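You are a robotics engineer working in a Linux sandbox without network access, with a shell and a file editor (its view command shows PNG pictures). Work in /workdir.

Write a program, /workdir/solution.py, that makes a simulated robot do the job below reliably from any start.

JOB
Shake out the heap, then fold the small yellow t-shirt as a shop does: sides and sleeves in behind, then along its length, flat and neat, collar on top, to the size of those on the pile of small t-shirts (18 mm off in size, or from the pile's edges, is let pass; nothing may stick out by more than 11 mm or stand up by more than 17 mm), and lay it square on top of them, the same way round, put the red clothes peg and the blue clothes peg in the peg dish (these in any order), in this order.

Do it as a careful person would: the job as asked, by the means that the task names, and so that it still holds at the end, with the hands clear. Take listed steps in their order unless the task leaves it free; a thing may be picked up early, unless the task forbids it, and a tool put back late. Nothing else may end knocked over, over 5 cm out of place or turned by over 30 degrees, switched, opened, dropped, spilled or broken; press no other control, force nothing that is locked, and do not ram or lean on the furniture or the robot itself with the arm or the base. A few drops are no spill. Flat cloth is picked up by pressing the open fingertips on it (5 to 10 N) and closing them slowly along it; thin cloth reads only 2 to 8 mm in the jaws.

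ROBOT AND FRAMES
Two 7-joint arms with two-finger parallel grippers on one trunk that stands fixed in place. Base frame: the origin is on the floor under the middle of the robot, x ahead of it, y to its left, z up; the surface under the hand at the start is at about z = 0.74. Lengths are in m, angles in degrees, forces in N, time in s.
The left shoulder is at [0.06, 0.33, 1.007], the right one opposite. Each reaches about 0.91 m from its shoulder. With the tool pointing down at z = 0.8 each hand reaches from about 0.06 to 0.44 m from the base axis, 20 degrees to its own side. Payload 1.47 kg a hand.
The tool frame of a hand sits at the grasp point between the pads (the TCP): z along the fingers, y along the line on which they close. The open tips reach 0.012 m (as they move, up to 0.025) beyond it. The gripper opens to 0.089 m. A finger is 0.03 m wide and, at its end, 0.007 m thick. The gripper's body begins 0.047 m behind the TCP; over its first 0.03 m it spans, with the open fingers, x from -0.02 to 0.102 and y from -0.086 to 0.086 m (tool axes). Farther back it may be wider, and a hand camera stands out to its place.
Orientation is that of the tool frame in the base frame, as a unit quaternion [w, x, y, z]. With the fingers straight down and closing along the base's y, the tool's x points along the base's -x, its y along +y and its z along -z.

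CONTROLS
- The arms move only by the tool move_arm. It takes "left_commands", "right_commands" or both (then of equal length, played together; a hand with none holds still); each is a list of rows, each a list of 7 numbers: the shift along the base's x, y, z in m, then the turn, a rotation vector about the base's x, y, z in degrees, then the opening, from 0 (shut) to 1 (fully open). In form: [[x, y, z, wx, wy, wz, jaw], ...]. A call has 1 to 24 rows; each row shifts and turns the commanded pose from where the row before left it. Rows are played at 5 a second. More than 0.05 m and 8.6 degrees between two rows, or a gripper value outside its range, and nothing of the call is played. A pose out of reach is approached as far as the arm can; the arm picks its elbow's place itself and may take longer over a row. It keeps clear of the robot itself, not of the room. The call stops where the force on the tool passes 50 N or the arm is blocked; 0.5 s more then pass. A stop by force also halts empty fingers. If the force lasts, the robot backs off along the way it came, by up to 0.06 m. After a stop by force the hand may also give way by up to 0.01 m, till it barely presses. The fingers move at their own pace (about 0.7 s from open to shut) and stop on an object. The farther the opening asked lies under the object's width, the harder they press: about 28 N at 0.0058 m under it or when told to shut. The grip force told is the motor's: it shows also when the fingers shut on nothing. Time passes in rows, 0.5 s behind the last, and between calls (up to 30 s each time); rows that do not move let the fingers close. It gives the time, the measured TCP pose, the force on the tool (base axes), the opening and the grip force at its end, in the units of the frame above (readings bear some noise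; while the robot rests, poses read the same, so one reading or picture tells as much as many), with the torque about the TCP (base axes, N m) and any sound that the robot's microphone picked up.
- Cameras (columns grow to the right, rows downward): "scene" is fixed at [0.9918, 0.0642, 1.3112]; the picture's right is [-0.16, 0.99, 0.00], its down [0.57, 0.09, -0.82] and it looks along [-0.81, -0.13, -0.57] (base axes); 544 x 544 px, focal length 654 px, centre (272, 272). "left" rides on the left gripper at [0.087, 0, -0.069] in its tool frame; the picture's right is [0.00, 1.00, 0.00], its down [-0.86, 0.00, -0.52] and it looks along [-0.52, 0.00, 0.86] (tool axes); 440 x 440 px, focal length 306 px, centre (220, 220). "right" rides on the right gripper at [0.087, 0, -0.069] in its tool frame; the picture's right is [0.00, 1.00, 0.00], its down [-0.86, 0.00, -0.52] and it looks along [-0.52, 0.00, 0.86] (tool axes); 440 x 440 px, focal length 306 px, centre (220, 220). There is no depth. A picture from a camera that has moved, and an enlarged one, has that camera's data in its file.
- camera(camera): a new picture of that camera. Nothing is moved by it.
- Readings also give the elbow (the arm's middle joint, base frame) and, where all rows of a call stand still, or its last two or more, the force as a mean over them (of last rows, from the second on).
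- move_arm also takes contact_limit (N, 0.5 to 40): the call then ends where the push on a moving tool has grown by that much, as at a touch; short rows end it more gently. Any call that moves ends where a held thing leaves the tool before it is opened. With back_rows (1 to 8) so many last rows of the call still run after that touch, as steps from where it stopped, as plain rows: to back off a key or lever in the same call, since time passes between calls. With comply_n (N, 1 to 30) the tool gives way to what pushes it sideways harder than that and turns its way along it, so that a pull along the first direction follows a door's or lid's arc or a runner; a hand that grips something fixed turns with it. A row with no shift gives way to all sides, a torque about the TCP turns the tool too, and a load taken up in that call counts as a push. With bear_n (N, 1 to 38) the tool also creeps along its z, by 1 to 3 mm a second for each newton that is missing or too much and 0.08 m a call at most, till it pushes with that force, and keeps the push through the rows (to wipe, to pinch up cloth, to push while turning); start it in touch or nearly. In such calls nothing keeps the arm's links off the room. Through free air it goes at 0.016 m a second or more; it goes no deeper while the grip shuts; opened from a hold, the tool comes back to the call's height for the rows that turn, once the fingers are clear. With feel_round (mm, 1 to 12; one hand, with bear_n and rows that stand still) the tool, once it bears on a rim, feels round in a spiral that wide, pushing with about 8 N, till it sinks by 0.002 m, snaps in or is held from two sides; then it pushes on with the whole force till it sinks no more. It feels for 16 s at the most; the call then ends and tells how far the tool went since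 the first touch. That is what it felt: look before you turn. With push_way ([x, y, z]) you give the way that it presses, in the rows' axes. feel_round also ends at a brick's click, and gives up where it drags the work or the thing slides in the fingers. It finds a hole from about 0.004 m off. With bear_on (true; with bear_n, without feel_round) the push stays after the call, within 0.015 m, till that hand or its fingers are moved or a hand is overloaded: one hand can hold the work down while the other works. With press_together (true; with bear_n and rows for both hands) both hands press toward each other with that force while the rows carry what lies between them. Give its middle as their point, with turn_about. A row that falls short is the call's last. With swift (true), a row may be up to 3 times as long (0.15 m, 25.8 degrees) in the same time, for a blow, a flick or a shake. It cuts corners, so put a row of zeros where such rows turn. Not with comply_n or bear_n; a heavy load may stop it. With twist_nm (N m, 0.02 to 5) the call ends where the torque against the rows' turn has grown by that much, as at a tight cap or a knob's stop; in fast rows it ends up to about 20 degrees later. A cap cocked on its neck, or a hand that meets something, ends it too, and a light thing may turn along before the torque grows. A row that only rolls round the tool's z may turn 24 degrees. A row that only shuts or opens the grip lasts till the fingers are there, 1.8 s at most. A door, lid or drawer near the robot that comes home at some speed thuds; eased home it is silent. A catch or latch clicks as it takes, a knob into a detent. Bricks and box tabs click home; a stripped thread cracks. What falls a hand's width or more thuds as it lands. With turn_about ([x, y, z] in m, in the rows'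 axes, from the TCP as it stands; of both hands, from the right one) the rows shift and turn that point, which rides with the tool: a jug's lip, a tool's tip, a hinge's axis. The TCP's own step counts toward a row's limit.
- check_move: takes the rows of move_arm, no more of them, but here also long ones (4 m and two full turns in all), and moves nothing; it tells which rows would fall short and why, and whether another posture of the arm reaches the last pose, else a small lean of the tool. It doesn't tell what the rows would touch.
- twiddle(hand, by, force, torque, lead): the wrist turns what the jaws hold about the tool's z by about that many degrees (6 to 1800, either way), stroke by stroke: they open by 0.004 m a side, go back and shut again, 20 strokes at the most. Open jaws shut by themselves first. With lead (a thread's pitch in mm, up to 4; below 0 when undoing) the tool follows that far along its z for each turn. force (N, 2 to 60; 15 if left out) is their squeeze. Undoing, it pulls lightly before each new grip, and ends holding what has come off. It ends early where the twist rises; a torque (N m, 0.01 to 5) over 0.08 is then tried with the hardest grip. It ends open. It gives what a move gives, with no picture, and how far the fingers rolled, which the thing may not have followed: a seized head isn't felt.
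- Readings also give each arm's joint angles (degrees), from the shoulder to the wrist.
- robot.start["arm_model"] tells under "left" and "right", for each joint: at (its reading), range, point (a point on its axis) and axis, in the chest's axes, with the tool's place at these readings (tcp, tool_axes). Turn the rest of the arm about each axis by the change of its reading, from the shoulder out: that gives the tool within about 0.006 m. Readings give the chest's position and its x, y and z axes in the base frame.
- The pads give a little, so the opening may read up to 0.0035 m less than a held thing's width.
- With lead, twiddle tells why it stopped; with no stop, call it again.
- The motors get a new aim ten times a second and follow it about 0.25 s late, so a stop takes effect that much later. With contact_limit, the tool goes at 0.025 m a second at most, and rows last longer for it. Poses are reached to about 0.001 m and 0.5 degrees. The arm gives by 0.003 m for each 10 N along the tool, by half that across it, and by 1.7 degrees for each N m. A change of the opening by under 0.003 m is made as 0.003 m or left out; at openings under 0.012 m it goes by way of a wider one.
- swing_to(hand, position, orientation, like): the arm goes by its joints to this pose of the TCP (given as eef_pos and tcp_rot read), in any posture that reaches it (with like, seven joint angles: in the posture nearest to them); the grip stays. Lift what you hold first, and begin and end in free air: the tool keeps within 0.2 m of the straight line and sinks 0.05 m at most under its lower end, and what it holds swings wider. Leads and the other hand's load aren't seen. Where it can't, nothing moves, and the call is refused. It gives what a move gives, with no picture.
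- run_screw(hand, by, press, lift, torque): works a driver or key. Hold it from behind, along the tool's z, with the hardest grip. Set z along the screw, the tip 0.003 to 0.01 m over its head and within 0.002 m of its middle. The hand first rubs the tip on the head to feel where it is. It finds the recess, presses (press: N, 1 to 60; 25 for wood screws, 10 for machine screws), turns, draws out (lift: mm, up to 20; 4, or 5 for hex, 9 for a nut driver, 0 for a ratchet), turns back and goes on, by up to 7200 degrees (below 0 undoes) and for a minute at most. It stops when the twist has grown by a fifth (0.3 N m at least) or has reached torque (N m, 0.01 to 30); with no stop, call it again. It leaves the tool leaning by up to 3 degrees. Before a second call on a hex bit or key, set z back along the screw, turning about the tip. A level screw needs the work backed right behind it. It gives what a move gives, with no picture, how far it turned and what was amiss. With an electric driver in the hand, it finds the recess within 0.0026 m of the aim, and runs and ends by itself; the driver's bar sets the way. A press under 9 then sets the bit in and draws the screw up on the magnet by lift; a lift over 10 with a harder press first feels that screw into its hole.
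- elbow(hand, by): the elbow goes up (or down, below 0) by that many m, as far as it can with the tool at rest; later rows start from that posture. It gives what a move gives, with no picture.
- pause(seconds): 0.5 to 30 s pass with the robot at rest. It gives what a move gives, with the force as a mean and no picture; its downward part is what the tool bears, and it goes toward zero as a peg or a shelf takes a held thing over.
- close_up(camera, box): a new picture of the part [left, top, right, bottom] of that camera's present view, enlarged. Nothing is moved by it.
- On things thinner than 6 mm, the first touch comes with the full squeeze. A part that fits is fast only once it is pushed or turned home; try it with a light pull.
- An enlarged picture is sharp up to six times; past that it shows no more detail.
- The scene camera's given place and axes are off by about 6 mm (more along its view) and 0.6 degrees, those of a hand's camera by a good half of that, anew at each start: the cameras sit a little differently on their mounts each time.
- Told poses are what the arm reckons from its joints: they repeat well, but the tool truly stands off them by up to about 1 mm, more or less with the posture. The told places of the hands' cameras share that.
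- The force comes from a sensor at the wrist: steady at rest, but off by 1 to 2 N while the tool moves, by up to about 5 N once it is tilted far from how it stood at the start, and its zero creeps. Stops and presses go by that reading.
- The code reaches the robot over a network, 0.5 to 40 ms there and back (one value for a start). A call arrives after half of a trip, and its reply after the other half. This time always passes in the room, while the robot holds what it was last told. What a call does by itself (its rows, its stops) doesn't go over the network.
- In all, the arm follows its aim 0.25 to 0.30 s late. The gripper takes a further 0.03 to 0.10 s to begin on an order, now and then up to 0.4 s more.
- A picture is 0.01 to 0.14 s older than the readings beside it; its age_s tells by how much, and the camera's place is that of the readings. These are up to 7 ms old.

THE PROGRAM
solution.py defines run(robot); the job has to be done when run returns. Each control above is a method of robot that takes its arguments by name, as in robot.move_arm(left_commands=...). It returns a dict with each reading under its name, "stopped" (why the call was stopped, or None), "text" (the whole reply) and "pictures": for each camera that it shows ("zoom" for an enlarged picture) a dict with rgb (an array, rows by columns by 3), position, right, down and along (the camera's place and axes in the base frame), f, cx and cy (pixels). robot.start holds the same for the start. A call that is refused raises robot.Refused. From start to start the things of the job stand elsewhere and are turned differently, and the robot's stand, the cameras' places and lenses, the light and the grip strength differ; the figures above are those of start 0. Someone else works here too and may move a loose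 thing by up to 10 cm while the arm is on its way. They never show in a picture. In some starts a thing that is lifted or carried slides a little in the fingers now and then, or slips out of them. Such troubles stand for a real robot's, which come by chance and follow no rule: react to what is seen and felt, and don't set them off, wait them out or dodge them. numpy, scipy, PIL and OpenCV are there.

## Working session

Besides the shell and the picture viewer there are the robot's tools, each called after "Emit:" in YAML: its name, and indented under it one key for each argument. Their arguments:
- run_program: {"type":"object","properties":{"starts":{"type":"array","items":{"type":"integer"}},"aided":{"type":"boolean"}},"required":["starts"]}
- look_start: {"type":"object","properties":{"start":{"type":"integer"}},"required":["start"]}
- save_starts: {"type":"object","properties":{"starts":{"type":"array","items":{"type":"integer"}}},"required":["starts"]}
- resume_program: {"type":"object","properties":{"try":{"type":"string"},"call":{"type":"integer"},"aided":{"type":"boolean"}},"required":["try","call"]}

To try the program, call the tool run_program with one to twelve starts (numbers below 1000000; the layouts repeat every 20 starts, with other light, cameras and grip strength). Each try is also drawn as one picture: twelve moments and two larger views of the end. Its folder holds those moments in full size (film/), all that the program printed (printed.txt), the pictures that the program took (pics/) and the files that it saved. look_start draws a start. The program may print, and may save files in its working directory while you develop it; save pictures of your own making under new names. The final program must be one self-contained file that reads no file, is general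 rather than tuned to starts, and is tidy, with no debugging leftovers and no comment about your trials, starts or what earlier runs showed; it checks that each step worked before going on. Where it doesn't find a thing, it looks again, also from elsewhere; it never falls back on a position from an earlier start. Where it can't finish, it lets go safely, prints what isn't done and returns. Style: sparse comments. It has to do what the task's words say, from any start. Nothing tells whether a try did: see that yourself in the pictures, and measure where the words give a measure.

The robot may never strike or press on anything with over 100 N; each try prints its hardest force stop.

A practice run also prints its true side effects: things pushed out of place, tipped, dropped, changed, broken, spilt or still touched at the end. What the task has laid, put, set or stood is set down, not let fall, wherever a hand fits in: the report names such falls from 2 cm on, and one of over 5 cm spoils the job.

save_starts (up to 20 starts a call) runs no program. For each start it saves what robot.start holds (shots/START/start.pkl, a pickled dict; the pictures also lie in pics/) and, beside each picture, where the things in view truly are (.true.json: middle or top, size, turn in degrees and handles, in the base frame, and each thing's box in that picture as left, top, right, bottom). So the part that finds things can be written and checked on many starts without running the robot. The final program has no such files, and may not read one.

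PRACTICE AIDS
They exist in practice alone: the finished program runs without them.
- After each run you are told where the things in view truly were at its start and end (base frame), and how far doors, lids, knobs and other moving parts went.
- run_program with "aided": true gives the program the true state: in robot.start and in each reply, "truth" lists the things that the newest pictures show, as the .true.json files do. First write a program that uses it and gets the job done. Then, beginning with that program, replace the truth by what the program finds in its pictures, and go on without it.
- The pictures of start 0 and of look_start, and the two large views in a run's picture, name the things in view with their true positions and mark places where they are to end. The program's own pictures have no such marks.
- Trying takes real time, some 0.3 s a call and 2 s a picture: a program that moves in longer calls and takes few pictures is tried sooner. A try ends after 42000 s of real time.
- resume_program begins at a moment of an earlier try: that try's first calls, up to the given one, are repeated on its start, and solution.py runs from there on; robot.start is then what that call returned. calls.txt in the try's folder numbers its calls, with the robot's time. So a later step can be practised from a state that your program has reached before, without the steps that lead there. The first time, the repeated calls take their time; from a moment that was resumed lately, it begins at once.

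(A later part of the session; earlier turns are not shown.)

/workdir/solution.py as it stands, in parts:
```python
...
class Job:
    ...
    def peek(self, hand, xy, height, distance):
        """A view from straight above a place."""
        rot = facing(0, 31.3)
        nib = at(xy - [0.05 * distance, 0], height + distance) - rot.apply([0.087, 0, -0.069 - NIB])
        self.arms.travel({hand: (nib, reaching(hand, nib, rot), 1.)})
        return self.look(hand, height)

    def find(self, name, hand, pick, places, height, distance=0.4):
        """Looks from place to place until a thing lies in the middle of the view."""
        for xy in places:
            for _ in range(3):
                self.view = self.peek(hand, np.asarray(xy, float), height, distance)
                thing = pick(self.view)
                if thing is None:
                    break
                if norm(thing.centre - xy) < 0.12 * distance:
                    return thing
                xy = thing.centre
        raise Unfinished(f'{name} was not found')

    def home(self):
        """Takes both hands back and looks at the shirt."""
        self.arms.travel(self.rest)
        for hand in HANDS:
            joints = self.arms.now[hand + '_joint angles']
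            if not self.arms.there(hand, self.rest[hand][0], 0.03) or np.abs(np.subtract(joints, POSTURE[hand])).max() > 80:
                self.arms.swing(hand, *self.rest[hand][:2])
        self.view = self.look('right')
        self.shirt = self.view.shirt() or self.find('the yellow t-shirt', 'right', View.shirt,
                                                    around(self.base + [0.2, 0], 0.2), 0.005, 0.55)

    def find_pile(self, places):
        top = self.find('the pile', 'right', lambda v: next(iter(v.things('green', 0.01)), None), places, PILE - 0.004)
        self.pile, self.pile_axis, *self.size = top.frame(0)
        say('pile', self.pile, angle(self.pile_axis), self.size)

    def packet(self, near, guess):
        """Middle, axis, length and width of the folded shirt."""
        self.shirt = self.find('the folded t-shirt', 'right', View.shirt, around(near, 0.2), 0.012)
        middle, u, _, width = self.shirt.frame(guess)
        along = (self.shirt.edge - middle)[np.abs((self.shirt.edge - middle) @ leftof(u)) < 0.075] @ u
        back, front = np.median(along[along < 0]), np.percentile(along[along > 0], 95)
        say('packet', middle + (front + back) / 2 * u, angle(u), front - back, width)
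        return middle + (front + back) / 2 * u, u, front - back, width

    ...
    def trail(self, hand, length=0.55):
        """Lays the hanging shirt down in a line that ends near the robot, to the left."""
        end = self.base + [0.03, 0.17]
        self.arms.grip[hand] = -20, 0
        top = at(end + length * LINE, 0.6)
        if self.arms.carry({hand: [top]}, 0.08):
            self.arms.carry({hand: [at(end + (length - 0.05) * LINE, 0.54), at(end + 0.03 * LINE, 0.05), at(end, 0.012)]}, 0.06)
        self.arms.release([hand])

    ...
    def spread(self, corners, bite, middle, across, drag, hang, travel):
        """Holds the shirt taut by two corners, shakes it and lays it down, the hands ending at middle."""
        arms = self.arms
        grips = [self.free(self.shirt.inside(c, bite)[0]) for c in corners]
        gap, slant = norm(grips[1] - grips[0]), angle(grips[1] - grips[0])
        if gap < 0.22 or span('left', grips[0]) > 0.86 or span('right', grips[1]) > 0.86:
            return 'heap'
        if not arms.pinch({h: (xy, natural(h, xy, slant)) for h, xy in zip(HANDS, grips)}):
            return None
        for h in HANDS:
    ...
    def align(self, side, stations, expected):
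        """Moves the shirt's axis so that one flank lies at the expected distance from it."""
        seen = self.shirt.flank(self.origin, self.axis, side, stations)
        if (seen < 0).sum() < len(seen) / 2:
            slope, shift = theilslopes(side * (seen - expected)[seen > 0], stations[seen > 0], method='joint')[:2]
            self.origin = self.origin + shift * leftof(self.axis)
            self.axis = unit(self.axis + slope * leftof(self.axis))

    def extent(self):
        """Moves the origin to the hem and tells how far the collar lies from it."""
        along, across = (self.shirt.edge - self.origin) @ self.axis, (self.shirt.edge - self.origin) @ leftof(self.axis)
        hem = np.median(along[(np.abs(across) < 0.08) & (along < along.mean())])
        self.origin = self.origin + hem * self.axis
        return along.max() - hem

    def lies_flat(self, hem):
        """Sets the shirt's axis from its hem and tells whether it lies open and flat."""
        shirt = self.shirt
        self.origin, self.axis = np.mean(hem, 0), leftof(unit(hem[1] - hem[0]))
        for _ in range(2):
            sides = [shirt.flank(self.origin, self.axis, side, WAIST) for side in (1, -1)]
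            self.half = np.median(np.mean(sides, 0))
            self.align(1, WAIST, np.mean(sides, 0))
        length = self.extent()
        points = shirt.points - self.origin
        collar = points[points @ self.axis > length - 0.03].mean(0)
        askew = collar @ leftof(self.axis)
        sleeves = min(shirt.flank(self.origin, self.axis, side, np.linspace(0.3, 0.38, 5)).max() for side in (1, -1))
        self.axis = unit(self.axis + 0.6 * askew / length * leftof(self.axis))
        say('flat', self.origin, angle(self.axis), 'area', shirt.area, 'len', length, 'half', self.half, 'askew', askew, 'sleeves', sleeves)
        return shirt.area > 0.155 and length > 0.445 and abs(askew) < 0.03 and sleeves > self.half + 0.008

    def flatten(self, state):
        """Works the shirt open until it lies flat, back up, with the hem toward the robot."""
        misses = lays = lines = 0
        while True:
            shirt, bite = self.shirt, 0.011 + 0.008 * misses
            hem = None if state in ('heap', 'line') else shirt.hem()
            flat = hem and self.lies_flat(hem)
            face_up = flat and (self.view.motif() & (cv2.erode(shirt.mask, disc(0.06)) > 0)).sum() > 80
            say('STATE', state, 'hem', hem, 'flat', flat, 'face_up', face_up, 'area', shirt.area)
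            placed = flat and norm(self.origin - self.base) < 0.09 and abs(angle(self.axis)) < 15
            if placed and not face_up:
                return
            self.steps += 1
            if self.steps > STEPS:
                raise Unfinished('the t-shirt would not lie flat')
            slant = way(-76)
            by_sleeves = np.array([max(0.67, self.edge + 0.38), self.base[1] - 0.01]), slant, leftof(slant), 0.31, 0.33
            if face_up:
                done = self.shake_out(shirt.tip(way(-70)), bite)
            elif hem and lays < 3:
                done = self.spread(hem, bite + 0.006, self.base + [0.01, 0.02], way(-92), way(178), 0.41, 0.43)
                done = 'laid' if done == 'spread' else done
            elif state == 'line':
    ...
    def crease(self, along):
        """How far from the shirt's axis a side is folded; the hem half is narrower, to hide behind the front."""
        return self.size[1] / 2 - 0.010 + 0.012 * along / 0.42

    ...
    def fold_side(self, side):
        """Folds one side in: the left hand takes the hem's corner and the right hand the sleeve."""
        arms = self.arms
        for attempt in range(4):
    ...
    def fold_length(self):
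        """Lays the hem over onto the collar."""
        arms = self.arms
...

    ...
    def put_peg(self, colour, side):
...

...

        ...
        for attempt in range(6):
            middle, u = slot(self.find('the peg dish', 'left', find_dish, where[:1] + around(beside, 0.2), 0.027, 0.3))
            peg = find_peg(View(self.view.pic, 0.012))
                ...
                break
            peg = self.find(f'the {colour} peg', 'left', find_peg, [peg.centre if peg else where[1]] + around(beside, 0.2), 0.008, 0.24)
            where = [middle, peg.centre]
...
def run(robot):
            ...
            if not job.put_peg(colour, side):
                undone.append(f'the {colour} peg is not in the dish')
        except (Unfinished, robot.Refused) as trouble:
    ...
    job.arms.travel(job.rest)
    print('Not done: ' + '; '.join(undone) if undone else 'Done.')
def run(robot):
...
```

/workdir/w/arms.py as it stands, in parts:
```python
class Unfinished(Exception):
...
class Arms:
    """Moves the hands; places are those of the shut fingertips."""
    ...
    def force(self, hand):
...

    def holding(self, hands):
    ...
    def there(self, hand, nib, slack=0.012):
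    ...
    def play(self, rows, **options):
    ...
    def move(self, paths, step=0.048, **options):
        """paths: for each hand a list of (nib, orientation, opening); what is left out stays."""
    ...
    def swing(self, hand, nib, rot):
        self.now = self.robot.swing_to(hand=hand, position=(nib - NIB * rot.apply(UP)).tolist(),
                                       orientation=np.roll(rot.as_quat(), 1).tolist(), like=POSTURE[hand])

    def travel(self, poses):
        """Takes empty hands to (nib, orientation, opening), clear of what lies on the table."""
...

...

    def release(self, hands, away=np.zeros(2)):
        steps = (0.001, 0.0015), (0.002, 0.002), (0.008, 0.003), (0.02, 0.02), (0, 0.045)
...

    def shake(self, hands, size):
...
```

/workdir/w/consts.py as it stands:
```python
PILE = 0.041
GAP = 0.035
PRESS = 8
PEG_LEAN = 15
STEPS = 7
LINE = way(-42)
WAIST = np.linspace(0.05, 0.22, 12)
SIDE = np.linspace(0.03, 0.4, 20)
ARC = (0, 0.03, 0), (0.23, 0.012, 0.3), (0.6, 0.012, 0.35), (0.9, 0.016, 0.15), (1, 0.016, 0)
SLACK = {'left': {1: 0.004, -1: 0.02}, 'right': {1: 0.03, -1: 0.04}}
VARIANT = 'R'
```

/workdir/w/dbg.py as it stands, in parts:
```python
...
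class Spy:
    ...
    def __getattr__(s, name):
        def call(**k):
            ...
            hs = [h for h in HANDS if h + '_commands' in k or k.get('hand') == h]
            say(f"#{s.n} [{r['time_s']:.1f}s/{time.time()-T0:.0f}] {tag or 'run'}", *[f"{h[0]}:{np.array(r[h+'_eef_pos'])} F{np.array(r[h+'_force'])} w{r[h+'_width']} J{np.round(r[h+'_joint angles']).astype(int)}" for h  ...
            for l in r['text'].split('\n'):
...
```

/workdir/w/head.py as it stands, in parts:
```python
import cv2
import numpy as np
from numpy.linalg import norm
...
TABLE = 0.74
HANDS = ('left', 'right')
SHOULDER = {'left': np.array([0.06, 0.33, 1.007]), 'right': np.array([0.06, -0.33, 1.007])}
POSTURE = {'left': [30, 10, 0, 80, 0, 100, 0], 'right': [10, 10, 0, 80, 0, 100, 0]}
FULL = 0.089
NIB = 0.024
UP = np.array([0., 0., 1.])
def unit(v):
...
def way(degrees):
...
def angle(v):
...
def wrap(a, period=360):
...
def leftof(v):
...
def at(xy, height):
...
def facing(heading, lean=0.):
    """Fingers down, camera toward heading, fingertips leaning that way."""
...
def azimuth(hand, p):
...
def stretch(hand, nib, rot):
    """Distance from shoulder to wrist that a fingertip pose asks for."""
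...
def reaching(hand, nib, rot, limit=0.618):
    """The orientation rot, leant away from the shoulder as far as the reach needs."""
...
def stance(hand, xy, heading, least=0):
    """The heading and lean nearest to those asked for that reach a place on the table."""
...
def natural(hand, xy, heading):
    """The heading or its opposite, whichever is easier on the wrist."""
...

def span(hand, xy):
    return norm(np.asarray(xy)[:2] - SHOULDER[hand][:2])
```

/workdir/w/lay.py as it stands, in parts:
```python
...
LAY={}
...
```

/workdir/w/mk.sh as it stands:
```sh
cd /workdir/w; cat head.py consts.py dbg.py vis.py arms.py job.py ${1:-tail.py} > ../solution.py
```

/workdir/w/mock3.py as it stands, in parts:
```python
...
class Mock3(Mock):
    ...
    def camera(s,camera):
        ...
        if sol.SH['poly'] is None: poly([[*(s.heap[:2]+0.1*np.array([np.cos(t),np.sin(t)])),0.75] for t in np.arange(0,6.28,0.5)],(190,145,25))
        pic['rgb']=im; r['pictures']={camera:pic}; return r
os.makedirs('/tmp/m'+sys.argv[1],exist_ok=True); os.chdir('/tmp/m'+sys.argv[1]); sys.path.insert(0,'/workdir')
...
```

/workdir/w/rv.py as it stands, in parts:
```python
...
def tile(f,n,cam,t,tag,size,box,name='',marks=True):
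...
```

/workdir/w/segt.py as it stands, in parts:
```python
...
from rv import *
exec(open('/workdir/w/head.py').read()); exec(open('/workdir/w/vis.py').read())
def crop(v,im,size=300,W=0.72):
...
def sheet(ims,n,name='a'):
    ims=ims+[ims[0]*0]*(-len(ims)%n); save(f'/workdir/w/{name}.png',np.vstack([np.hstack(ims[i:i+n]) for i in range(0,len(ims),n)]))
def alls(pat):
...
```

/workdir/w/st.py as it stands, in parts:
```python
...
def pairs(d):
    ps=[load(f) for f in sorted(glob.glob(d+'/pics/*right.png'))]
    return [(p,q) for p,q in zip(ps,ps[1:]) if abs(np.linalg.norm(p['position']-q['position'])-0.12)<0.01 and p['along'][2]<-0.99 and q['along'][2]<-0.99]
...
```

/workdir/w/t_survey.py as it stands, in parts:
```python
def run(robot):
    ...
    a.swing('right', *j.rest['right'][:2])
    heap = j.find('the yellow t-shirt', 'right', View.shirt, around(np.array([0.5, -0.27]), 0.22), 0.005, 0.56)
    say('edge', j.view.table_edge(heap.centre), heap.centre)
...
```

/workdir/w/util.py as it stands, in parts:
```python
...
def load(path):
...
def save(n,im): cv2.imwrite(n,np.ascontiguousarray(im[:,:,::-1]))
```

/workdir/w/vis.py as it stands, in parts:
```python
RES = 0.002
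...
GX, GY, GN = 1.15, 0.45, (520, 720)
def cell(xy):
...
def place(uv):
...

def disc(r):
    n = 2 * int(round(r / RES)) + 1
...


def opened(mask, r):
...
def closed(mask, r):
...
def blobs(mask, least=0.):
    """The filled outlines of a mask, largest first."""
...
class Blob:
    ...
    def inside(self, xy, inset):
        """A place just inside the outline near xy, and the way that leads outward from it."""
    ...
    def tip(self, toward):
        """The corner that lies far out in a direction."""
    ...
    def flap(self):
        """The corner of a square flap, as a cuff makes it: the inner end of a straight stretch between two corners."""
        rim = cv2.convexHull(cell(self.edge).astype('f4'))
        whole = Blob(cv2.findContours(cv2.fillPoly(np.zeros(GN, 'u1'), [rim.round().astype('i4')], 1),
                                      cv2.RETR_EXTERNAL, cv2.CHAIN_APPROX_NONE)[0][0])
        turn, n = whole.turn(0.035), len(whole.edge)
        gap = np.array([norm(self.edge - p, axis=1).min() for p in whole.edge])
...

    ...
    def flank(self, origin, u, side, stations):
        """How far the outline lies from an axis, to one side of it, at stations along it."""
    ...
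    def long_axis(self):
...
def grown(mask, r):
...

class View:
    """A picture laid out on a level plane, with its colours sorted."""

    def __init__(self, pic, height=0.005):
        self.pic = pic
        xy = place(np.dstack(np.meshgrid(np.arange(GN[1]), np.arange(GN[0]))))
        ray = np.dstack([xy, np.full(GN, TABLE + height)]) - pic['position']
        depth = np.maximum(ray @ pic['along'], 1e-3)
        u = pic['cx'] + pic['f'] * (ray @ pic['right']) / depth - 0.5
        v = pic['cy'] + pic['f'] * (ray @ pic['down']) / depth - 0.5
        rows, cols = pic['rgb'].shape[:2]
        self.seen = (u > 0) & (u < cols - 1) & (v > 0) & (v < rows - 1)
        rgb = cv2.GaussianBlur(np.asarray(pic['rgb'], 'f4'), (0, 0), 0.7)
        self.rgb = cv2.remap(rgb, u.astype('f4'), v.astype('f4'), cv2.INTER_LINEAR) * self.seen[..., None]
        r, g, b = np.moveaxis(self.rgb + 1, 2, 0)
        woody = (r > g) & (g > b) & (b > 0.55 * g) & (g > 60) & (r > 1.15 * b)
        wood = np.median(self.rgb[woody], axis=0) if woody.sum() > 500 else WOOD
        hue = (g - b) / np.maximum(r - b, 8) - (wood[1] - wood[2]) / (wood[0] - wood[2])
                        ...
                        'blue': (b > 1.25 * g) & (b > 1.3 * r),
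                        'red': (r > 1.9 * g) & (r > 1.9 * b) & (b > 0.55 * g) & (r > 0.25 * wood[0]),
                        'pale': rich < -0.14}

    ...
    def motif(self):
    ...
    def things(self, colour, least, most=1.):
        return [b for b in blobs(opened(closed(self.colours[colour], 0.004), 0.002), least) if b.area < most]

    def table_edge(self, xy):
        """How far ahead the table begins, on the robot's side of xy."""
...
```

```bash
cd /workdir; for f in runs/018_*/log.txt runs/008_*/log.txt; do grep -H -B2 -E "other arm" $f | grep -E "#|other arm" | cut -c6-270 | head -4; done | head -40; echo; grep -h -B1 "out of reach" runs/018_*/log.txt | grep '^#' | awk '{print $3}' | sort | uniq -c;  grep -h -B3 "blocked\|leant" runs/018_*/log.txt | grep '^#' | awk '{print $3}' | sort | uniq -c
```

```text
008_start1/log.txt-#53 [96.1s/1831] side.pinch l:[ 0.625 -0.167  0.961] F[-0.2 11.1 -2.8] w0.0612 J[39 33  3 97  2  1 -3] r:[ 0.569 -0.195  1.004] F[  0.4 -11.5   5.3] w0.0609 J[ 30   0 -18 115  11  52 -78] 
008_start1/log.txt:     > left hand out of reach, approached as far as the arm can: row 4 (row 4: the arm would meet the other arm; short by 0.006 m and 0.0 degrees)
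008_start1/log.txt-#54 [96.8s/1835] side.pinch l:[ 0.635 -0.157  0.943] F[  5.9  20.9 -18.8] w0.0377 J[39 35  2 98  3 -4 -2] r:[ 0.582 -0.181  0.983] F[ -6.3 -21.1  20.1] w0.0519 J[ 29   4 -17 113  15  50 -85] 
008_start1/log.txt:     > left hand out of reach, approached as far as the arm can: row 1 (row 1: the arm would meet the other arm; short by 0.036 m and 1.0 degrees)
008_start10/log.txt-#31 [54.0s/1739] spread.pinch l:[0.522 0.078 0.836] F[0.1 0.  0. ] w0.0398 J[-96 -39 116 111  42  58  17] r:[0.321 0.014 0.859] F[ 0.1 -0.1  0.1] w0.0406 J[ 66   1 -13 135  -1  42  38] 
008_start10/log.txt:     > right hand out of reach, approached as far as the arm can: row 6 (row 6: the arm would meet the other arm; short by 0.026 m and 2.0 degrees)
008_start12/log.txt-#62 look right
008_start12/log.txt:#63 [115.9s/2562] side.pinch l:[ 0.652 -0.056  0.968] F[-3.4 -2.5 -5.9] w0.0543 J[ 21  25  12 107 -15   4   9] r:[ 0.562 -0.123  1.019] F[-0.5 -1.5 -5. ] w0.0549 J[ 40   0 -21 114  13  49 -87] stopped in row 8 (left hand): the arm was blocked (a
008_start12/log.txt:     > left hand out of reach, approached as far as the arm can: row 7 (row 7: the arm would meet the other arm; short by 0.05 m and 0.0 degrees)
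008_start12/log.txt:     > right hand out of reach, approached as far as the arm can: row 7 (row 7: the arm would meet the other arm; short by 0.044 m and 14.0 degrees)
008_start14/log.txt-#66 [115.0s/3156] side.pinch l:[ 0.392 -0.342  0.844] F[ 0.5  0.3 -0.7] w0.0396 J[-77 -66 128  73   8  37  66] r:[ 0.75  -0.343  0.869] F[-0.1  0.2 -0.4] w0.04 J[ 21  49 -36  72  31  61 -18] 
008_start14/log.txt:     > left hand out of reach, approached as far as the arm can: row 6 (row 6: the arm would meet the other arm; short by 0.012 m and 1.0 degrees)
008_start14/log.txt:     > right hand out of reach, approached as far as the arm can: row 6 (row 6: the arm would meet the other arm; short by 0.041 m and 2.0 degrees)
008_start14/log.txt-#67 [117.0s/3163] side.pinch l:[ 0.391 -0.342  0.843] F[ 0.6  0.7 -0.6] w0.0396 J[-77 -66 128  73   8  37  66] r:[ 0.764 -0.349  0.832] F[-0.3  0.  -0.5] w0.04 J[ 11  52 -22  66  21  58 -13] 
008_start16/log.txt-#46 look right
008_start16/log.txt:#47 [79.8s/2603] side.pinch l:[ 0.631 -0.34   0.885] F[-1.2 -3.5 -1.7] w0.0395 J[-132  -95  109    0   72   30    0] r:[ 0.632 -0.434  0.906] F[ 0.3 -1.9 -0.8] w0.0395 J[  13   28  -32   95   26   63 -102] stopped in row 7 (right hand): the forc
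008_start16/log.txt:     > stopped in row 7 (right hand): the force on the tool passed its limit at 59 N (the readings are from after the stop) (hand on the other arm); the commanded pose is now the measured one
008_start16/log.txt:#50 [85.3s/2627] side l:[ 0.554 -0.352  0.818] F[-0.8 -2.1 -2.5] w0.0 J[-106  -76  152   54   74    1  -34] r:[ 0.553 -0.432  0.837] F[ 0.3 -0.7  0.3] w0.0 J[ -15   17   -1  118   17   47 -102] stopped in row 5 (left hand): the force on the tool
008_start19/log.txt-#48 look right
008_start19/log.txt:#49 [90.5s/2456] side.pinch l:[ 0.504 -0.008  0.848] F[ 0.4  4.7 -6.3] w0.0396 J[-66 -80  97 106  42  58  78] r:[ 0.555 -0.074  0.893] F[ 4.1  0.  -2. ] w0.0396 J[  53   23  -35  104   30   60 -151] stopped in row 10 (right hand): the force on t
008_start19/log.txt:     > stopped in row 10 (right hand): the force on the tool passed its limit at 63 N (the readings are from after the stop) (hand on the other arm); the commanded pose is now the measured one
008_start19/log.txt:#50 [91.7s/2460] side.pinch l:[ 0.502 -0.026  0.798] F[0.7 1.2 1.7] w0.0396 J[-73 -84 101  95  42  65  87] r:[ 0.57  -0.081  0.844] F[ 1.  -1.5  0.1] w0.0396 J[  50   29  -30  103   27   53 -160] stopped in row 4 (left hand): the force on the to
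008_start2/log.txt-#61 [107.4s/2993] side l:[ 0.359 -0.179  0.773] F[ 0.3 -0.6 -0.8] w0.0027 J[-57 -62 121 109  13  30  59] r:[ 0.757 -0.138  0.779] F[0.3 0.5 0.4] w0.0036 J[16 56  0 66  0 48 -1] 
008_start2/log.txt-#62 [109.7s/3050] side.release l:[ 0.362 -0.21   0.809] F[ 0.3 -0.4 -0.9] w0.0269 J[-59 -61 119 101  12  37  58] r:[ 0.759 -0.169  0.849] F[0.4 0.1 0.3] w0.0269 J[13 50  0 66  1 54 -4] 
008_start2/log.txt:     > left hand out of reach, approached as far as the arm can: row 5 (row 5: the arm would meet the other arm; short by 0.035 m and 0.0 degrees)
008_start5/log.txt-#47 [85.6s/2391] side.pinch l:[ 0.691 -0.279  0.86 ] F[  0.3   5.6 -13.4] w0.0384 J[-124  -88  118   24   76   35  -17] r:[ 0.67  -0.347  0.845] F[ 0.5 -7.3 13.5] w0.0395 J[ 0 34 -3 91  3 55  4] 
008_start5/log.txt:#48 [87.1s/2398] side.pinch l:[ 0.69  -0.277  0.84 ] F[ 1.   0.6 -3.7] w0.0391 J[-125  -90  118   23   75   35  -16] r:[ 0.668 -0.347  0.823] F[ 0.9 -2.2  1.1] w0.0399 J[ 0 35 -2 92  4 53  4] stopped in row 2 (left hand): the arm was blocked (han
008_start5/log.txt:     > stopped in row 2 (left hand): the arm was blocked (hand on the other arm); the commanded pose is now the measured one
008_start5/log.txt:#50 [92.0s/2416] side l:[ 0.746 -0.215  0.818] F[ 1.7 -0.7 -3.1] w0.0 J[-130  -92  138   22  139    8 -100] r:[ 0.704 -0.258  0.803] F[ 0.1 -1.7  0.1] w0.0 J[ 8 46 -2 76  2 59 15] stopped in row 5 (right hand): the force on the tool passed its li
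008_start7/log.txt-#48 look right
008_start7/log.txt:#49 [87.3s/2067] side.pinch l:[ 0.549 -0.078  0.846] F[ 0.3 -0.2 -1.3] w0.04 J[-117  -80   98   76  117  120 -124] r:[ 0.54  -0.132  0.858] F[-0.7  2.3 -3.3] w0.0397 J[ 70  21 -51 119  27  45 169] stopped in row 11 (right hand): the force on the 
008_start7/log.txt:     > stopped in row 11 (right hand): the force on the tool passed its limit at 63 N (the readings are from after the stop) (hand on the other arm); the commanded pose is now the measured one
008_start7/log.txt:#50 [88.3s/2072] side.pinch l:[ 0.559 -0.075  0.804] F[-0.2 -0.7  0.6] w0.0397 J[-121  -84   99   70  117  117 -126] r:[ 0.545 -0.133  0.813] F[-0.9  0.3 -0.1] w0.0397 J[ 69  31 -51 117  38  44 170] stopped in row 3 (left hand): the force on the 
008_start9/log.txt-#48 [89.8s/2489] side.pinch l:[ 0.401 -0.372  0.843] F[ 0.4 -1.4  0.9] w0.0396 J[-91 -64 147  60 -16  41  76] r:[ 0.758 -0.416  0.864] F[-0.4  0.  -0.1] w0.04 J[  4  49 -18  66  17  60 -19] 
008_start9/log.txt:     > right hand out of reach, approached as far as the arm can: row 6 (row 6: the arm would meet the other arm; short by 0.028 m and 1.0 degrees)

      2 fold_length.fake_release.release
      3 stack.nudge_pile
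      6 stack.packet.find.peek.travel
      6 stack.slide.slide
      6 stack.slide.slide.travel
     11 fold_length.carry
      5 fold_length.fake_release.release
      5 fold_length.pinch_end.pinch
     34 left
      5 put_peg
     32 put_peg.find.peek.travel
     50 put_peg.travel
      7 travel
```

```bash
cd /workdir; sed -n '/def spread/,/^    def [a-z]*(s.*side/p' w/e5.py | head -75 | cut -c1-220; grep -n "spread(" w/e5.py | cut -c1-260; rm -f w/a.png; python3 w/segt.py '008_*' "'spread' in tag and name[9:] in ('5','9','12','16','4','2','14')"
```

```text
    def spread(s, pts, heads, span, hang, mid, d, drag, travel, high):
        a = s.a
        ok = a.pinch({h: (p, s.near(h, hd, p)) for h, p, hd in zip(HANDS, pts, heads)})
        turn = angle(d) - angle(pts[1] - pts[0])
        for h in HANDS: a.heading[h] = np.clip(a.heading[h] + wrap(turn), -130, 110)
        def pair(m, z): return {'left': at(m - d * span / 2, z), 'right': at(m + d * span / 2, z)}
        def both(stops, step=0.048): return a.carry({h: [pair(m, z)[h] for m, z in stops] for h in HANDS}, step)
        while norm(pair(mid - drag * travel, hang)['left'] - SHOULDER['left']) > 0.895: travel -= 0.01
        say('travel', travel)
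        begin = mid - drag * travel
        hold = mid - drag * travel * (0.7 if drag[0] < 0 else 1)
        both([(hold, hang + high)], 0.08)
        for i in range(5):
            f = (a.force('left') - a.force('right'))[:2] @ d / 2
            if f > 0.9 or DRY: break
            span += 0.016
            both([(hold, hang + high)])
        span -= max(0, f - 1) * 0.004
        say('span', span, f)
        a.shake(HANDS, 0.06)
        s.look('scene')
        both([(begin, hang + 0.02)])
        both([(begin + 0.01 * drag, hang), (mid - 0.04 * drag, 0.04), (mid, 0.012)], 0.055)
        a.release(HANDS); s.home()
    def hemlay(s, ideal, hd):
        H1, H2, S1, S2, N = s.keys(ideal)
        l, r = sorted([H1, H2], key=lambda p: -p[1]); l, r = s.edge(l, 0.017), s.edge(r, 0.017); e = angle(r - l)
        heads = (e + 3, e + 3) if hd else (e + 90, e + 90)
        s.spread((l, r), heads, 0.25, 0.41, np.array([s.xh + 0.005, s.yc - 0.01]), way(-86), way(184), 0.43, 0.07)
    def side(s, sign, ideal, share, lean):
        a = s.a
        H1, H2, S1, S2, N = s.keys(ideal)
        if sign > 0:
            s.o = (H1 + H2) / 2; s.u = unit(N - s.o)
        o, u = s.o, s.u; v = sign * leftof(u)
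        H, S = (H2, S1) if ((H2 - H1) @ v > 0) else (H1, S2)
        H = s.edge(H, 0) - 0.010 * v + 0.014 * u
        if share and not DRY:
            c = s.blob.edge[norm(s.blob.edge - S, axis=1) < 0.07]
            S = c[np.argmax(c @ (v + 0.25 * u))] - 0.014 * v - 0.008 * u
        else: S = s.edge(S, 0.012)
        pts = {'left': H, 'right': S}
        a.pinch({'left': (H, angle(u) - 12, 44), 'right': (S, angle(u) + 12 * (sign > 0))}, lift=0.015)
        R0 = {h: a.rot(h) for h in HANDS}
        shift = 0.03
        if sign > 0:
            while norm(o - (0.143 - shift) * v - SHOULDER['left'][:2]) > 0.765 and o[1] + 0.107 + shift < s.ymax - 0.04: shift += 0.005
        else: shift = 0.
        say('side', sign, o, u, H, S, shift)
        s.o = o = o + shift * v
        paths = {}
        for h, p in pts.items():
            along, out = (p - o) @ u, (p - o) @ v + shift - 0.02
            line = 0.09 + 0.0225 * along / 0.40; flap = out - line
            def P(lat, z, l=0):
                q = at(o + along * u + lat * v, z)
                return q, reaching(h, q, tilt(angle(v), l * (0.6 if h == 'left' else 0)) * R0[h], 0.628)
            paths[h] = [P(out - 0.004, 0.03), P(line + 0.55 * flap, 0.012 + 0.6 * flap), P(line - 0.2 * flap, 0.012 + 0.7 * flap, lean / 2), P(line - 0.8 * flap, 0.016 + 0.3 * flap, lean), P(line - flap + 0.003, 0.016, l
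        a.move(paths, 0.035)
        a.release(HANDS, -v); s.home()
    def length(s, n):
        a = s.a; o, u = s.o, s.u; v = leftof(u)
        if DRY: lo, hi, mid = 0, 0.43, 0
        else:
            A, B = (s.blob.points - o) @ u, (s.blob.points - o) @ v
            mid = (np.percentile(B, 2) + np.percentile(B, 98)) / 2
            lo, hi = np.percentile(A[abs(B - mid) < 0.06], 0.7), np.percentile(A, 99.7)
        say('length', lo, hi, mid)
        o = o + mid * v + lo * u; flap = hi - lo - 0.244 - 0.032
        pts = {'left': 0.068, 'right': -0.068} if n == 2 else {'right': 0.}
        a.pinch({h: (o + 0.012 * u + l * v, angle(u) - 90) for h, l in pts.items()}, lift=0.015) if n == 1 else a.pinch({h: (o + 0.012 * u + l * v, angle(u) + (90 if h == 'left' else -90)) for h, l in pts.items()}, lift=
        back = 0.02
        while n == 2 and norm(o + (2 * flap + 0.03 - back) * u + 0.068 * v - SHOULDER['left'][:2]) > 0.78: back += 0.01
        f = o + (flap + 0.032 - back) * u
        a.carry({h: [at(f + x * u + l * v, z) for x, z in [(-flap + 0.006, 0.035), (-0.55 * flap, 0.012 + 0.65 * flap), (0.2 * flap, 0.012 + 0.8 * flap), (0.8 * flap, 0.02 + 0.3 * flap), (flap - 0.008, 0.024)]] for h, l 
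46:    def spread(s, pts, heads, span, hang, mid, d, drag, travel, high):
74:        s.spread((l, r), heads, 0.25, 0.41, np.array([s.xh + 0.005, s.yc - 0.01]), way(-86), way(184), 0.43, 0.07)
186:    j.spread((l, r), (e, e), 0.41, 0.31, mid, d, leftof(d), 0.32, 0.07)
196:        j.spread(pts, (e + 3, e + 3) if hd else (e + 90, e + 90), 0.21, 0.39, np.array([j.xh + 0.375, j.yc + 0.04]), d, leftof(d), 0.41, 0.07)
```

View /workdir/w/a.png

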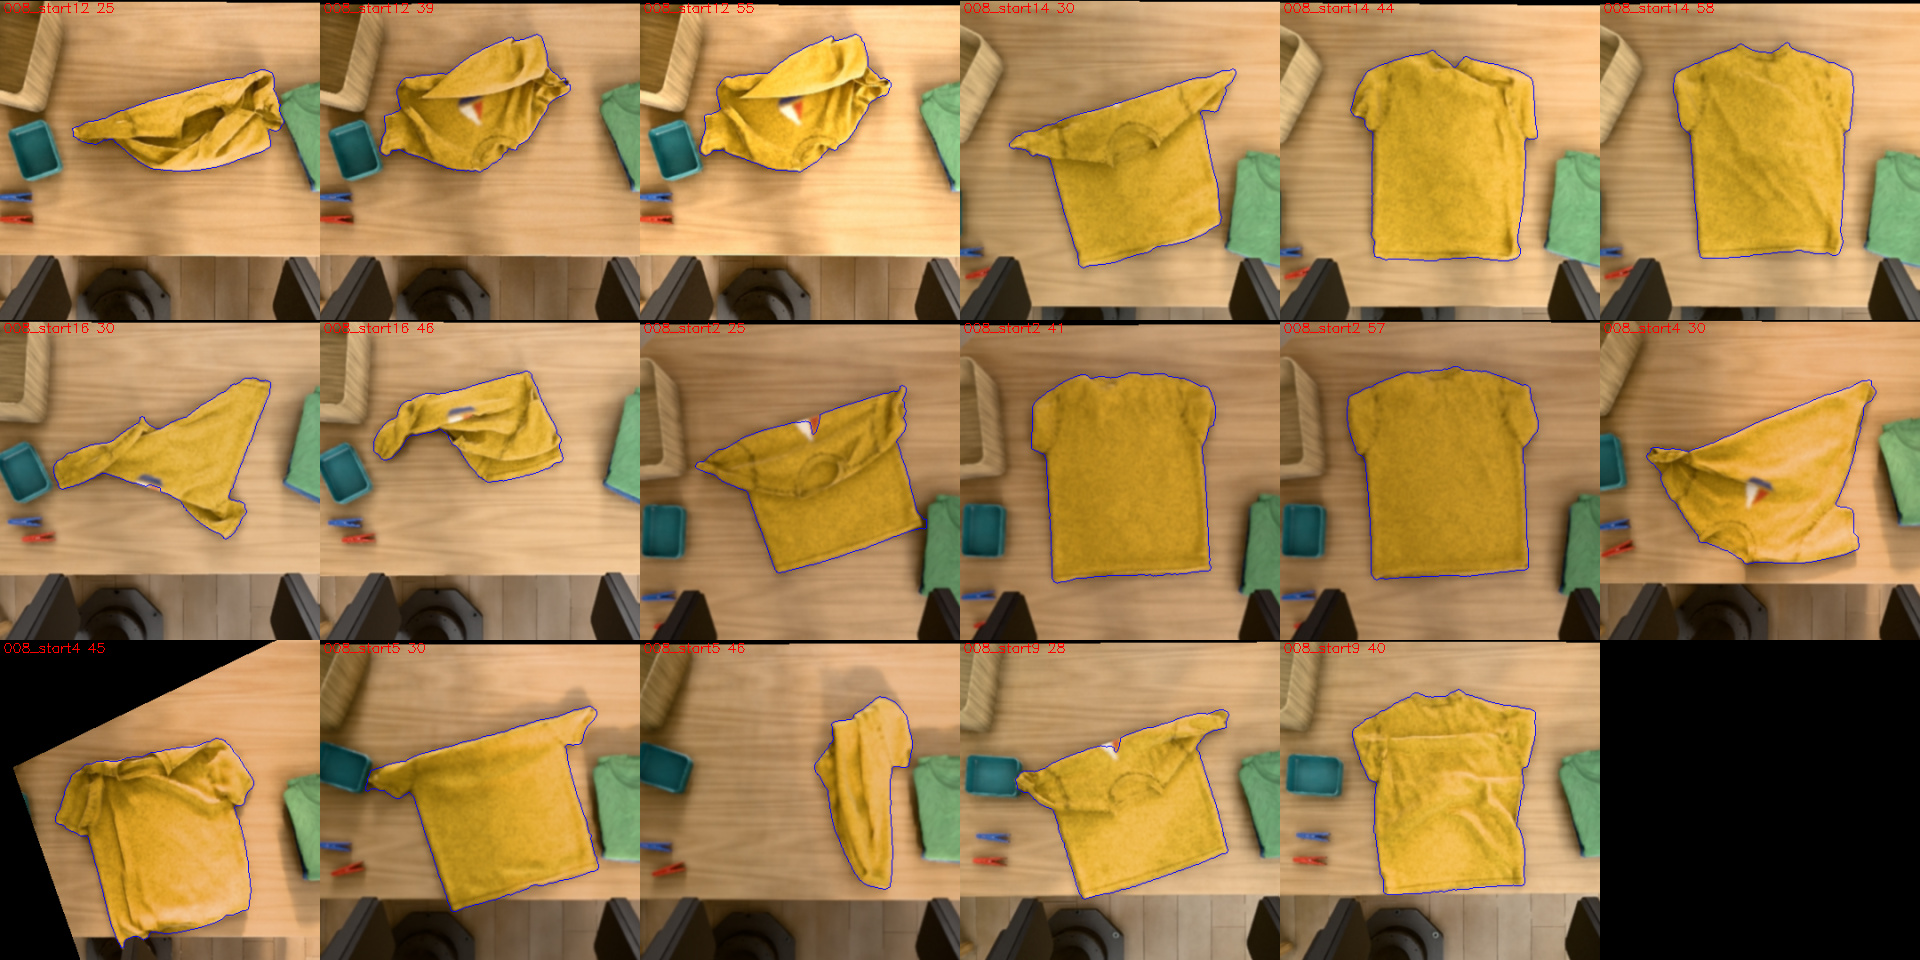

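```bash
cd /workdir/w; python3 - <<'E'
import re
h=open('head.py').read()
h=h.replace("import cv2\n","from itertools import product\n\nimport cv2\n")
h=h.replace('''def span(hand, xy):
    return norm(np.asarray(xy)[:2] - SHOULDER[hand][:2])
''','''def span(hand, xy):
    return norm(np.asarray(xy)[:2] - SHOULDER[hand][:2])


def heading_of(rot):
    return angle(rot.apply([0, 1, 0])) + 90


def outward(xy, v):
    """Orientations for two hands side by side along v, their cameras facing apart."""
    return {'left': facing(min(angle(v), azimuth('left', xy) + 158)), 'right': facing(angle(-v))}


def corners(middle, u, length, width):
    return np.array([middle + a * length / 2 * u + b * width / 2 * leftof(u) for a, b in ((1, 1), (1, -1), (-1, -1), (-1, 1))])


def around(xy, r):
    return [xy] + [xy + r * way(a) for a in (0, 90, -90, 180)]


def cheapest(cost, *ranges):
    return min(product(*ranges), key=lambda choice: cost(*choice))


def beyond(*excesses):
    return sum(max(0, e) for e in excesses)
''')
open('head.py','w').write(h)
open('consts.py','w').write('''

PILE = 0.041
PRESS = 5
PEG_LEAN = 15
STEPS = 9
HOLD = 0.07
LINE = way(-42)
WAIST = np.linspace(0.05, 0.22, 12)
SIDE = np.linspace(0.03, 0.4, 20)
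OUTLINE = (0, 0.175), (0.14, 0.175), (0.27, 0.205), (0.36, 0.22), (0.43, 0.18)
ARC = (0, 0.03, 0), (0.23, 0.012, 0.3), (0.6, 0.012, 0.35), (0.9, 0.016, 0.15), (1, 0.016, 0)
SLACK = {'left': {1: 0.004, -1: 0.02}, 'right': {1: 0.03, -1: 0.04}}
HULL = np.array([(x, side * y, z) for x, y, z in ((0.016, 0.028, 0), (-0.016, 0.028, 0), (0, 0.048, -0.04), (0.02, 0.072, -0.071),
                                                  (-0.02, 0.072, -0.071), (0.102, 0.025, -0.075), (-0.035, 0, -0.1)) for side in (1, -1)])
DODGES = sorted(product(np.arange(0, 0.15, 0.007), (0, 25, -25, 55, -55), (0, 26)), key=lambda d: d[0] + 0.0003 * (abs(d[1]) + d[2]))
''')
v=open('vis.py').read()
v=v.replace('''def disc(r):''','''GRID = place(np.dstack(np.meshgrid(np.arange(GN[1]), np.arange(GN[0]))))


def filled(outline):
    return cv2.fillPoly(np.zeros(GN, 'u1'), [cv2.convexHull(cell(outline).round().astype('i4'))], 1)


def disc(r):''')
v=v.replace('''        rim = cv2.convexHull(cell(self.edge).astype('f4'))
        whole = Blob(cv2.findContours(cv2.fillPoly(np.zeros(GN, 'u1'), [rim.round().astype('i4')], 1),
                                      cv2.RETR_EXTERNAL, cv2.CHAIN_APPROX_NONE)[0][0])
''','''        whole = blobs(filled(self.edge))[0]
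''')
v=v.replace('''class View:
''','''def laid(pic, image, height):
    """A camera's image as it falls on a level plane."""
    ray = np.dstack([GRID, np.full(GN, TABLE + height)]) - pic['position']
    depth = np.maximum(ray @ pic['along'], 1e-3)
    u = pic['cx'] + pic['f'] * (ray @ pic['right']) / depth - 0.5
    v = pic['cy'] + pic['f'] * (ray @ pic['down']) / depth - 0.5
    return cv2.remap(image, u.astype('f4'), v.astype('f4'), cv2.INTER_LINEAR)


def tall_things(views):
    """Where two views from above agree best on a plane well above the table."""
    grains = []
    for view in views:
        grey = np.log(np.asarray(view.pic['rgb'], 'f4')[..., 1:].mean(2) + 8)
        grains.append(cv2.GaussianBlur(grey, (0, 0), 1) - cv2.GaussianBlur(grey, (0, 0), 3))
        grains[-1][3 * len(grey) // 4:] = 0
    heights, match = np.arange(-0.03, 0.13, 0.005), []
    for height in heights:
        a, b = (laid(view.pic, grain, height) for view, grain in zip(views, grains))
        match.append(cv2.GaussianBlur(a * b, (0, 0), 6) / (cv2.GaussianBlur(a * a + b * b, (0, 0), 6) / 2 + 2e-5))
    sure, height = np.max(match, 0) > 0.55, heights[np.argmax(match, 0)]
    raised = sure & (height > np.median(height[sure]) + 0.055) & ~grown(views[0].sure | views[1].sure, 0.04)
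    return [filled(b.edge) for b in blobs(closed(opened(raised, 0.006), 0.03), 0.0012)]


class Room:
    """Tells how far places lie from what stands on the table; things: a mask for each height."""

    def __init__(self, things):
        depth = lambda mask: cv2.distanceTransform(mask.astype('u1'), cv2.DIST_L2, 3) * RES
        self.maps = {height: depth(mask == 0) - depth(mask) for height, mask in things.items()}

    def gap(self, points):
        points = np.atleast_2d(points)
        col, row = np.clip(cell(points[:, :2]), 0, (GN[1] - 1, GN[0] - 1)).astype(int).T
        return min(np.maximum(far[row, col], points[:, 2] - TABLE - height).min() for height, far in self.maps.items())

    def hand_gap(self, nib, rot):
        return self.gap(nib + rot.apply(HULL))


class View:
''')
v=v.replace('''        xy = place(np.dstack(np.meshgrid(np.arange(GN[1]), np.arange(GN[0]))))
        ray = np.dstack([xy, np.full(GN, TABLE + height)]) - pic['position']
        depth = np.maximum(ray @ pic['along'], 1e-3)
        u = pic['cx'] + pic['f'] * (ray @ pic['right']) / depth - 0.5
        v = pic['cy'] + pic['f'] * (ray @ pic['down']) / depth - 0.5
        rows, cols = pic['rgb'].shape[:2]
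        self.seen = (u > 0) & (u < cols - 1) & (v > 0) & (v < rows - 1)
        rgb = cv2.GaussianBlur(np.asarray(pic['rgb'], 'f4'), (0, 0), 0.7)
        self.rgb = cv2.remap(rgb, u.astype('f4'), v.astype('f4'), cv2.INTER_LINEAR) * self.seen[..., None]
''','''        rgb = cv2.GaussianBlur(np.asarray(pic['rgb'], 'f4'), (0, 0), 0.7)
        flat = laid(pic, np.dstack([rgb, np.ones(rgb.shape[:2], 'f4')]), height)
        self.seen = flat[..., 3] > 0.999
        self.rgb = flat[..., :3] * self.seen[..., None]
''')
v=v.replace("'red': (r > 1.9 * g) & (r > 1.9 * b) & (b > 0.55 * g) & (r > 0.25 * wood[0])","'red': (r > 1.9 * g) & (r > 1.9 * b) & ((b > 0.55 * g) | (r > 2.6 * g)) & (r > 0.25 * wood[0])")
v=v.replace('''        return [b for b in blobs(opened(closed(self.colours[colour], 0.004), 0.002), least) if b.area < most]
''','''        mask = closed(self.colours[colour], 0.004) & ~closed(self.sure, 0.04 * (colour in ('red', 'blue')))
        return [b for b in blobs(opened(mask, 0.002), least) if b.area < most]
''')
open('vis.py','w').write(v)

a=open('arms.py').read()
a=a[:a.index('    def travel(')]+'''    def askew(self, hand):
        """How far the elbow has strayed sideways from above the line between shoulder and wrist."""
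        wrist = self.nib(hand) - 0.27 * self.rot(hand).apply(UP)
        return abs((self.now[hand + '_elbow'] - SHOULDER[hand])[:2] @ leftof(way(azimuth(hand, wrist))))

    def travel(self, poses):
        """Takes empty hands to (nib, orientation, opening), clear of what lies on the table."""
        def path(hand):
            start, (nib, rot, jaw) = self.nib(hand), poses[hand]
            turn = (rot * self.rot(hand).inv()).as_rotvec()
            vias = [(np.maximum(start + share * (nib - start), [-1, -2, TABLE + 0.135]), Rot.from_rotvec(share * turn) * self.rot(hand))
                    for share in (0.2, 0.85)]
            return vias + [(nib, rot, jaw)]
        for hands in (list(poses), *([h] for h in poses)):
            hands = [h for h in hands if not self.there(h, poses[h][0], 0.02) or self.jaw[h] != poses[h][2]
                     or (poses[h][1] * self.rot(h).inv()).magnitude() > 0.08]
            if hands:
                self.move({h: path(h) for h in hands}, 0.11)
        for hand in poses:
            if self.askew(hand) > 0.1:
                self.raise_elbow(hand)
        return all(self.there(h, poses[h][0], 0.02) for h in poses)

    def raise_elbow(self, hand):
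        try:
            self.now = self.robot.elbow(hand=hand, by=0.2)
        except self.robot.Refused:
            pass

    def carry(self, paths, step=0.048):
        """Takes held cloth through places; tells whether every hand still holds it."""
        for _ in range(3):
            self.move({h: [(p, reaching(h, p, self.grip[h])) for p in path] for h, path in paths.items()}, step)
            if len(self.holding(paths)) < len(paths):
                return False
            if all(self.there(h, path[-1], 0.02) for h, path in paths.items()) \\
                    or any(word in (self.now['stopped'] or '') for word in ('force', 'blocked')):
                break
            passed = min(np.argmin(norm(np.array(path) - self.nib(h), axis=1)) for h, path in paths.items())
            paths = {h: path[min(passed + 1, len(path) - 1):] for h, path in paths.items()}
        return True

    def pinch(self, targets, width=0.04, lift=0.03, toward=np.zeros(2)):
        """targets: for each hand a place and an orientation. The finger that lies toward a given way stays put."""
        poses = {}
        short = NIB + 0.030 - np.sqrt(0.055 ** 2 - (width / 2 - 0.0089) ** 2)
        for h, (nib, rot) in targets.items():
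            self.grip[h] = rot
            rise = np.abs(rot.inv().apply(UP)[:2]) @ (0.012, width / 2)
            poses[h] = nib + (0.002 + rise) * UP + short * rot.apply(UP), rot
        if not self.travel({h: (p + 0.07 * UP, r, width / FULL) for h, (p, r) in poses.items()}):
            return False
        self.move({h: [(p + z * UP, r) for z in (0.04, 0.018, 0.004, 0)] for h, (p, r) in poses.items()})
        if not all(self.there(h, p, 0.014) for h, (p, r) in poses.items()):
            self.release(targets)
            return False
        rows = {}
        for h in targets:
            trim = np.clip((self.force(h)[2] - 5) * 0.0003, -0.0015, 0.006)
            rock = 0.0012 * way(heading_of(self.grip[h]))
            rows[h] = [[*rock * (-1) ** k + 0.0053 * toward * (k < 3), trim * (k == 0), 0, 0, 0, width / FULL * max(0, 1 - (k + 1) / 4)]
                       for k in range(8)] + [[0, 0, lift / 3, 0, 0, 0, 0], [0, 0, lift * 2 / 3, 0, 0, 0, 0]]
        self.play(rows)
        if len(self.holding(targets)) < len(targets):
            self.move({h: [(np.r_[self.nib(h)[:2], p[2] + 0.008],)] for h, (p, r) in poses.items()})
            self.release(targets)
            return False
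        return True

'''+a[a.index('    def release('):]
open('arms.py','w').write(a)
E
cat > job.py <<'E'


class Job:
    def __init__(self, robot):
        self.robot, self.arms = robot, Arms(robot)
        self.steps = 0
        self.rest = {'left': (np.array([0.6, 0.27, 1.06]), facing(0), 1.),
                     'right': (np.array([0.45, -0.28, 1.24]), facing(0, 33), 1.)}
        self.things = {height: np.zeros(GN, 'u1') for height in (0.012, 0.03, 0.1)}
        self.pile_home = self.load = None

    # Looking

    def look(self, height=0.005):
        return View(self.robot.camera(camera='right')['pictures']['right'], height)

    def peek(self, xy, height, distance):
        """A view from straight above a place."""
        rot = facing(0, 31.3)
        nib = at(xy - [0.05 * distance, 0], height + distance) - rot.apply([0.087, 0, -0.069 - NIB])
        self.arms.travel({'right': (nib, reaching('right', nib, rot), 1.)})
        return self.look(height)

    def find(self, name, pick, places, height, distance=0.4):
        """Looks from place to place until a thing lies in the middle of the view."""
        for xy in places:
            for _ in range(3):
                self.view = self.peek(np.asarray(xy, float), height, distance)
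                thing = pick(self.view)
                if thing is None:
                    break
                if norm(thing.centre - xy) < 0.12 * distance:
                    return thing
                xy = thing.centre
        raise Unfinished(f'{name} was not found')

    def park(self, hands=HANDS):
        self.arms.travel({h: self.rest[h] for h in hands})
        for hand in hands:
            joints = self.arms.now[hand + '_joint angles']
            if not self.arms.there(hand, self.rest[hand][0], 0.03) or np.abs(np.subtract(joints, POSTURE[hand])).max() > 80:
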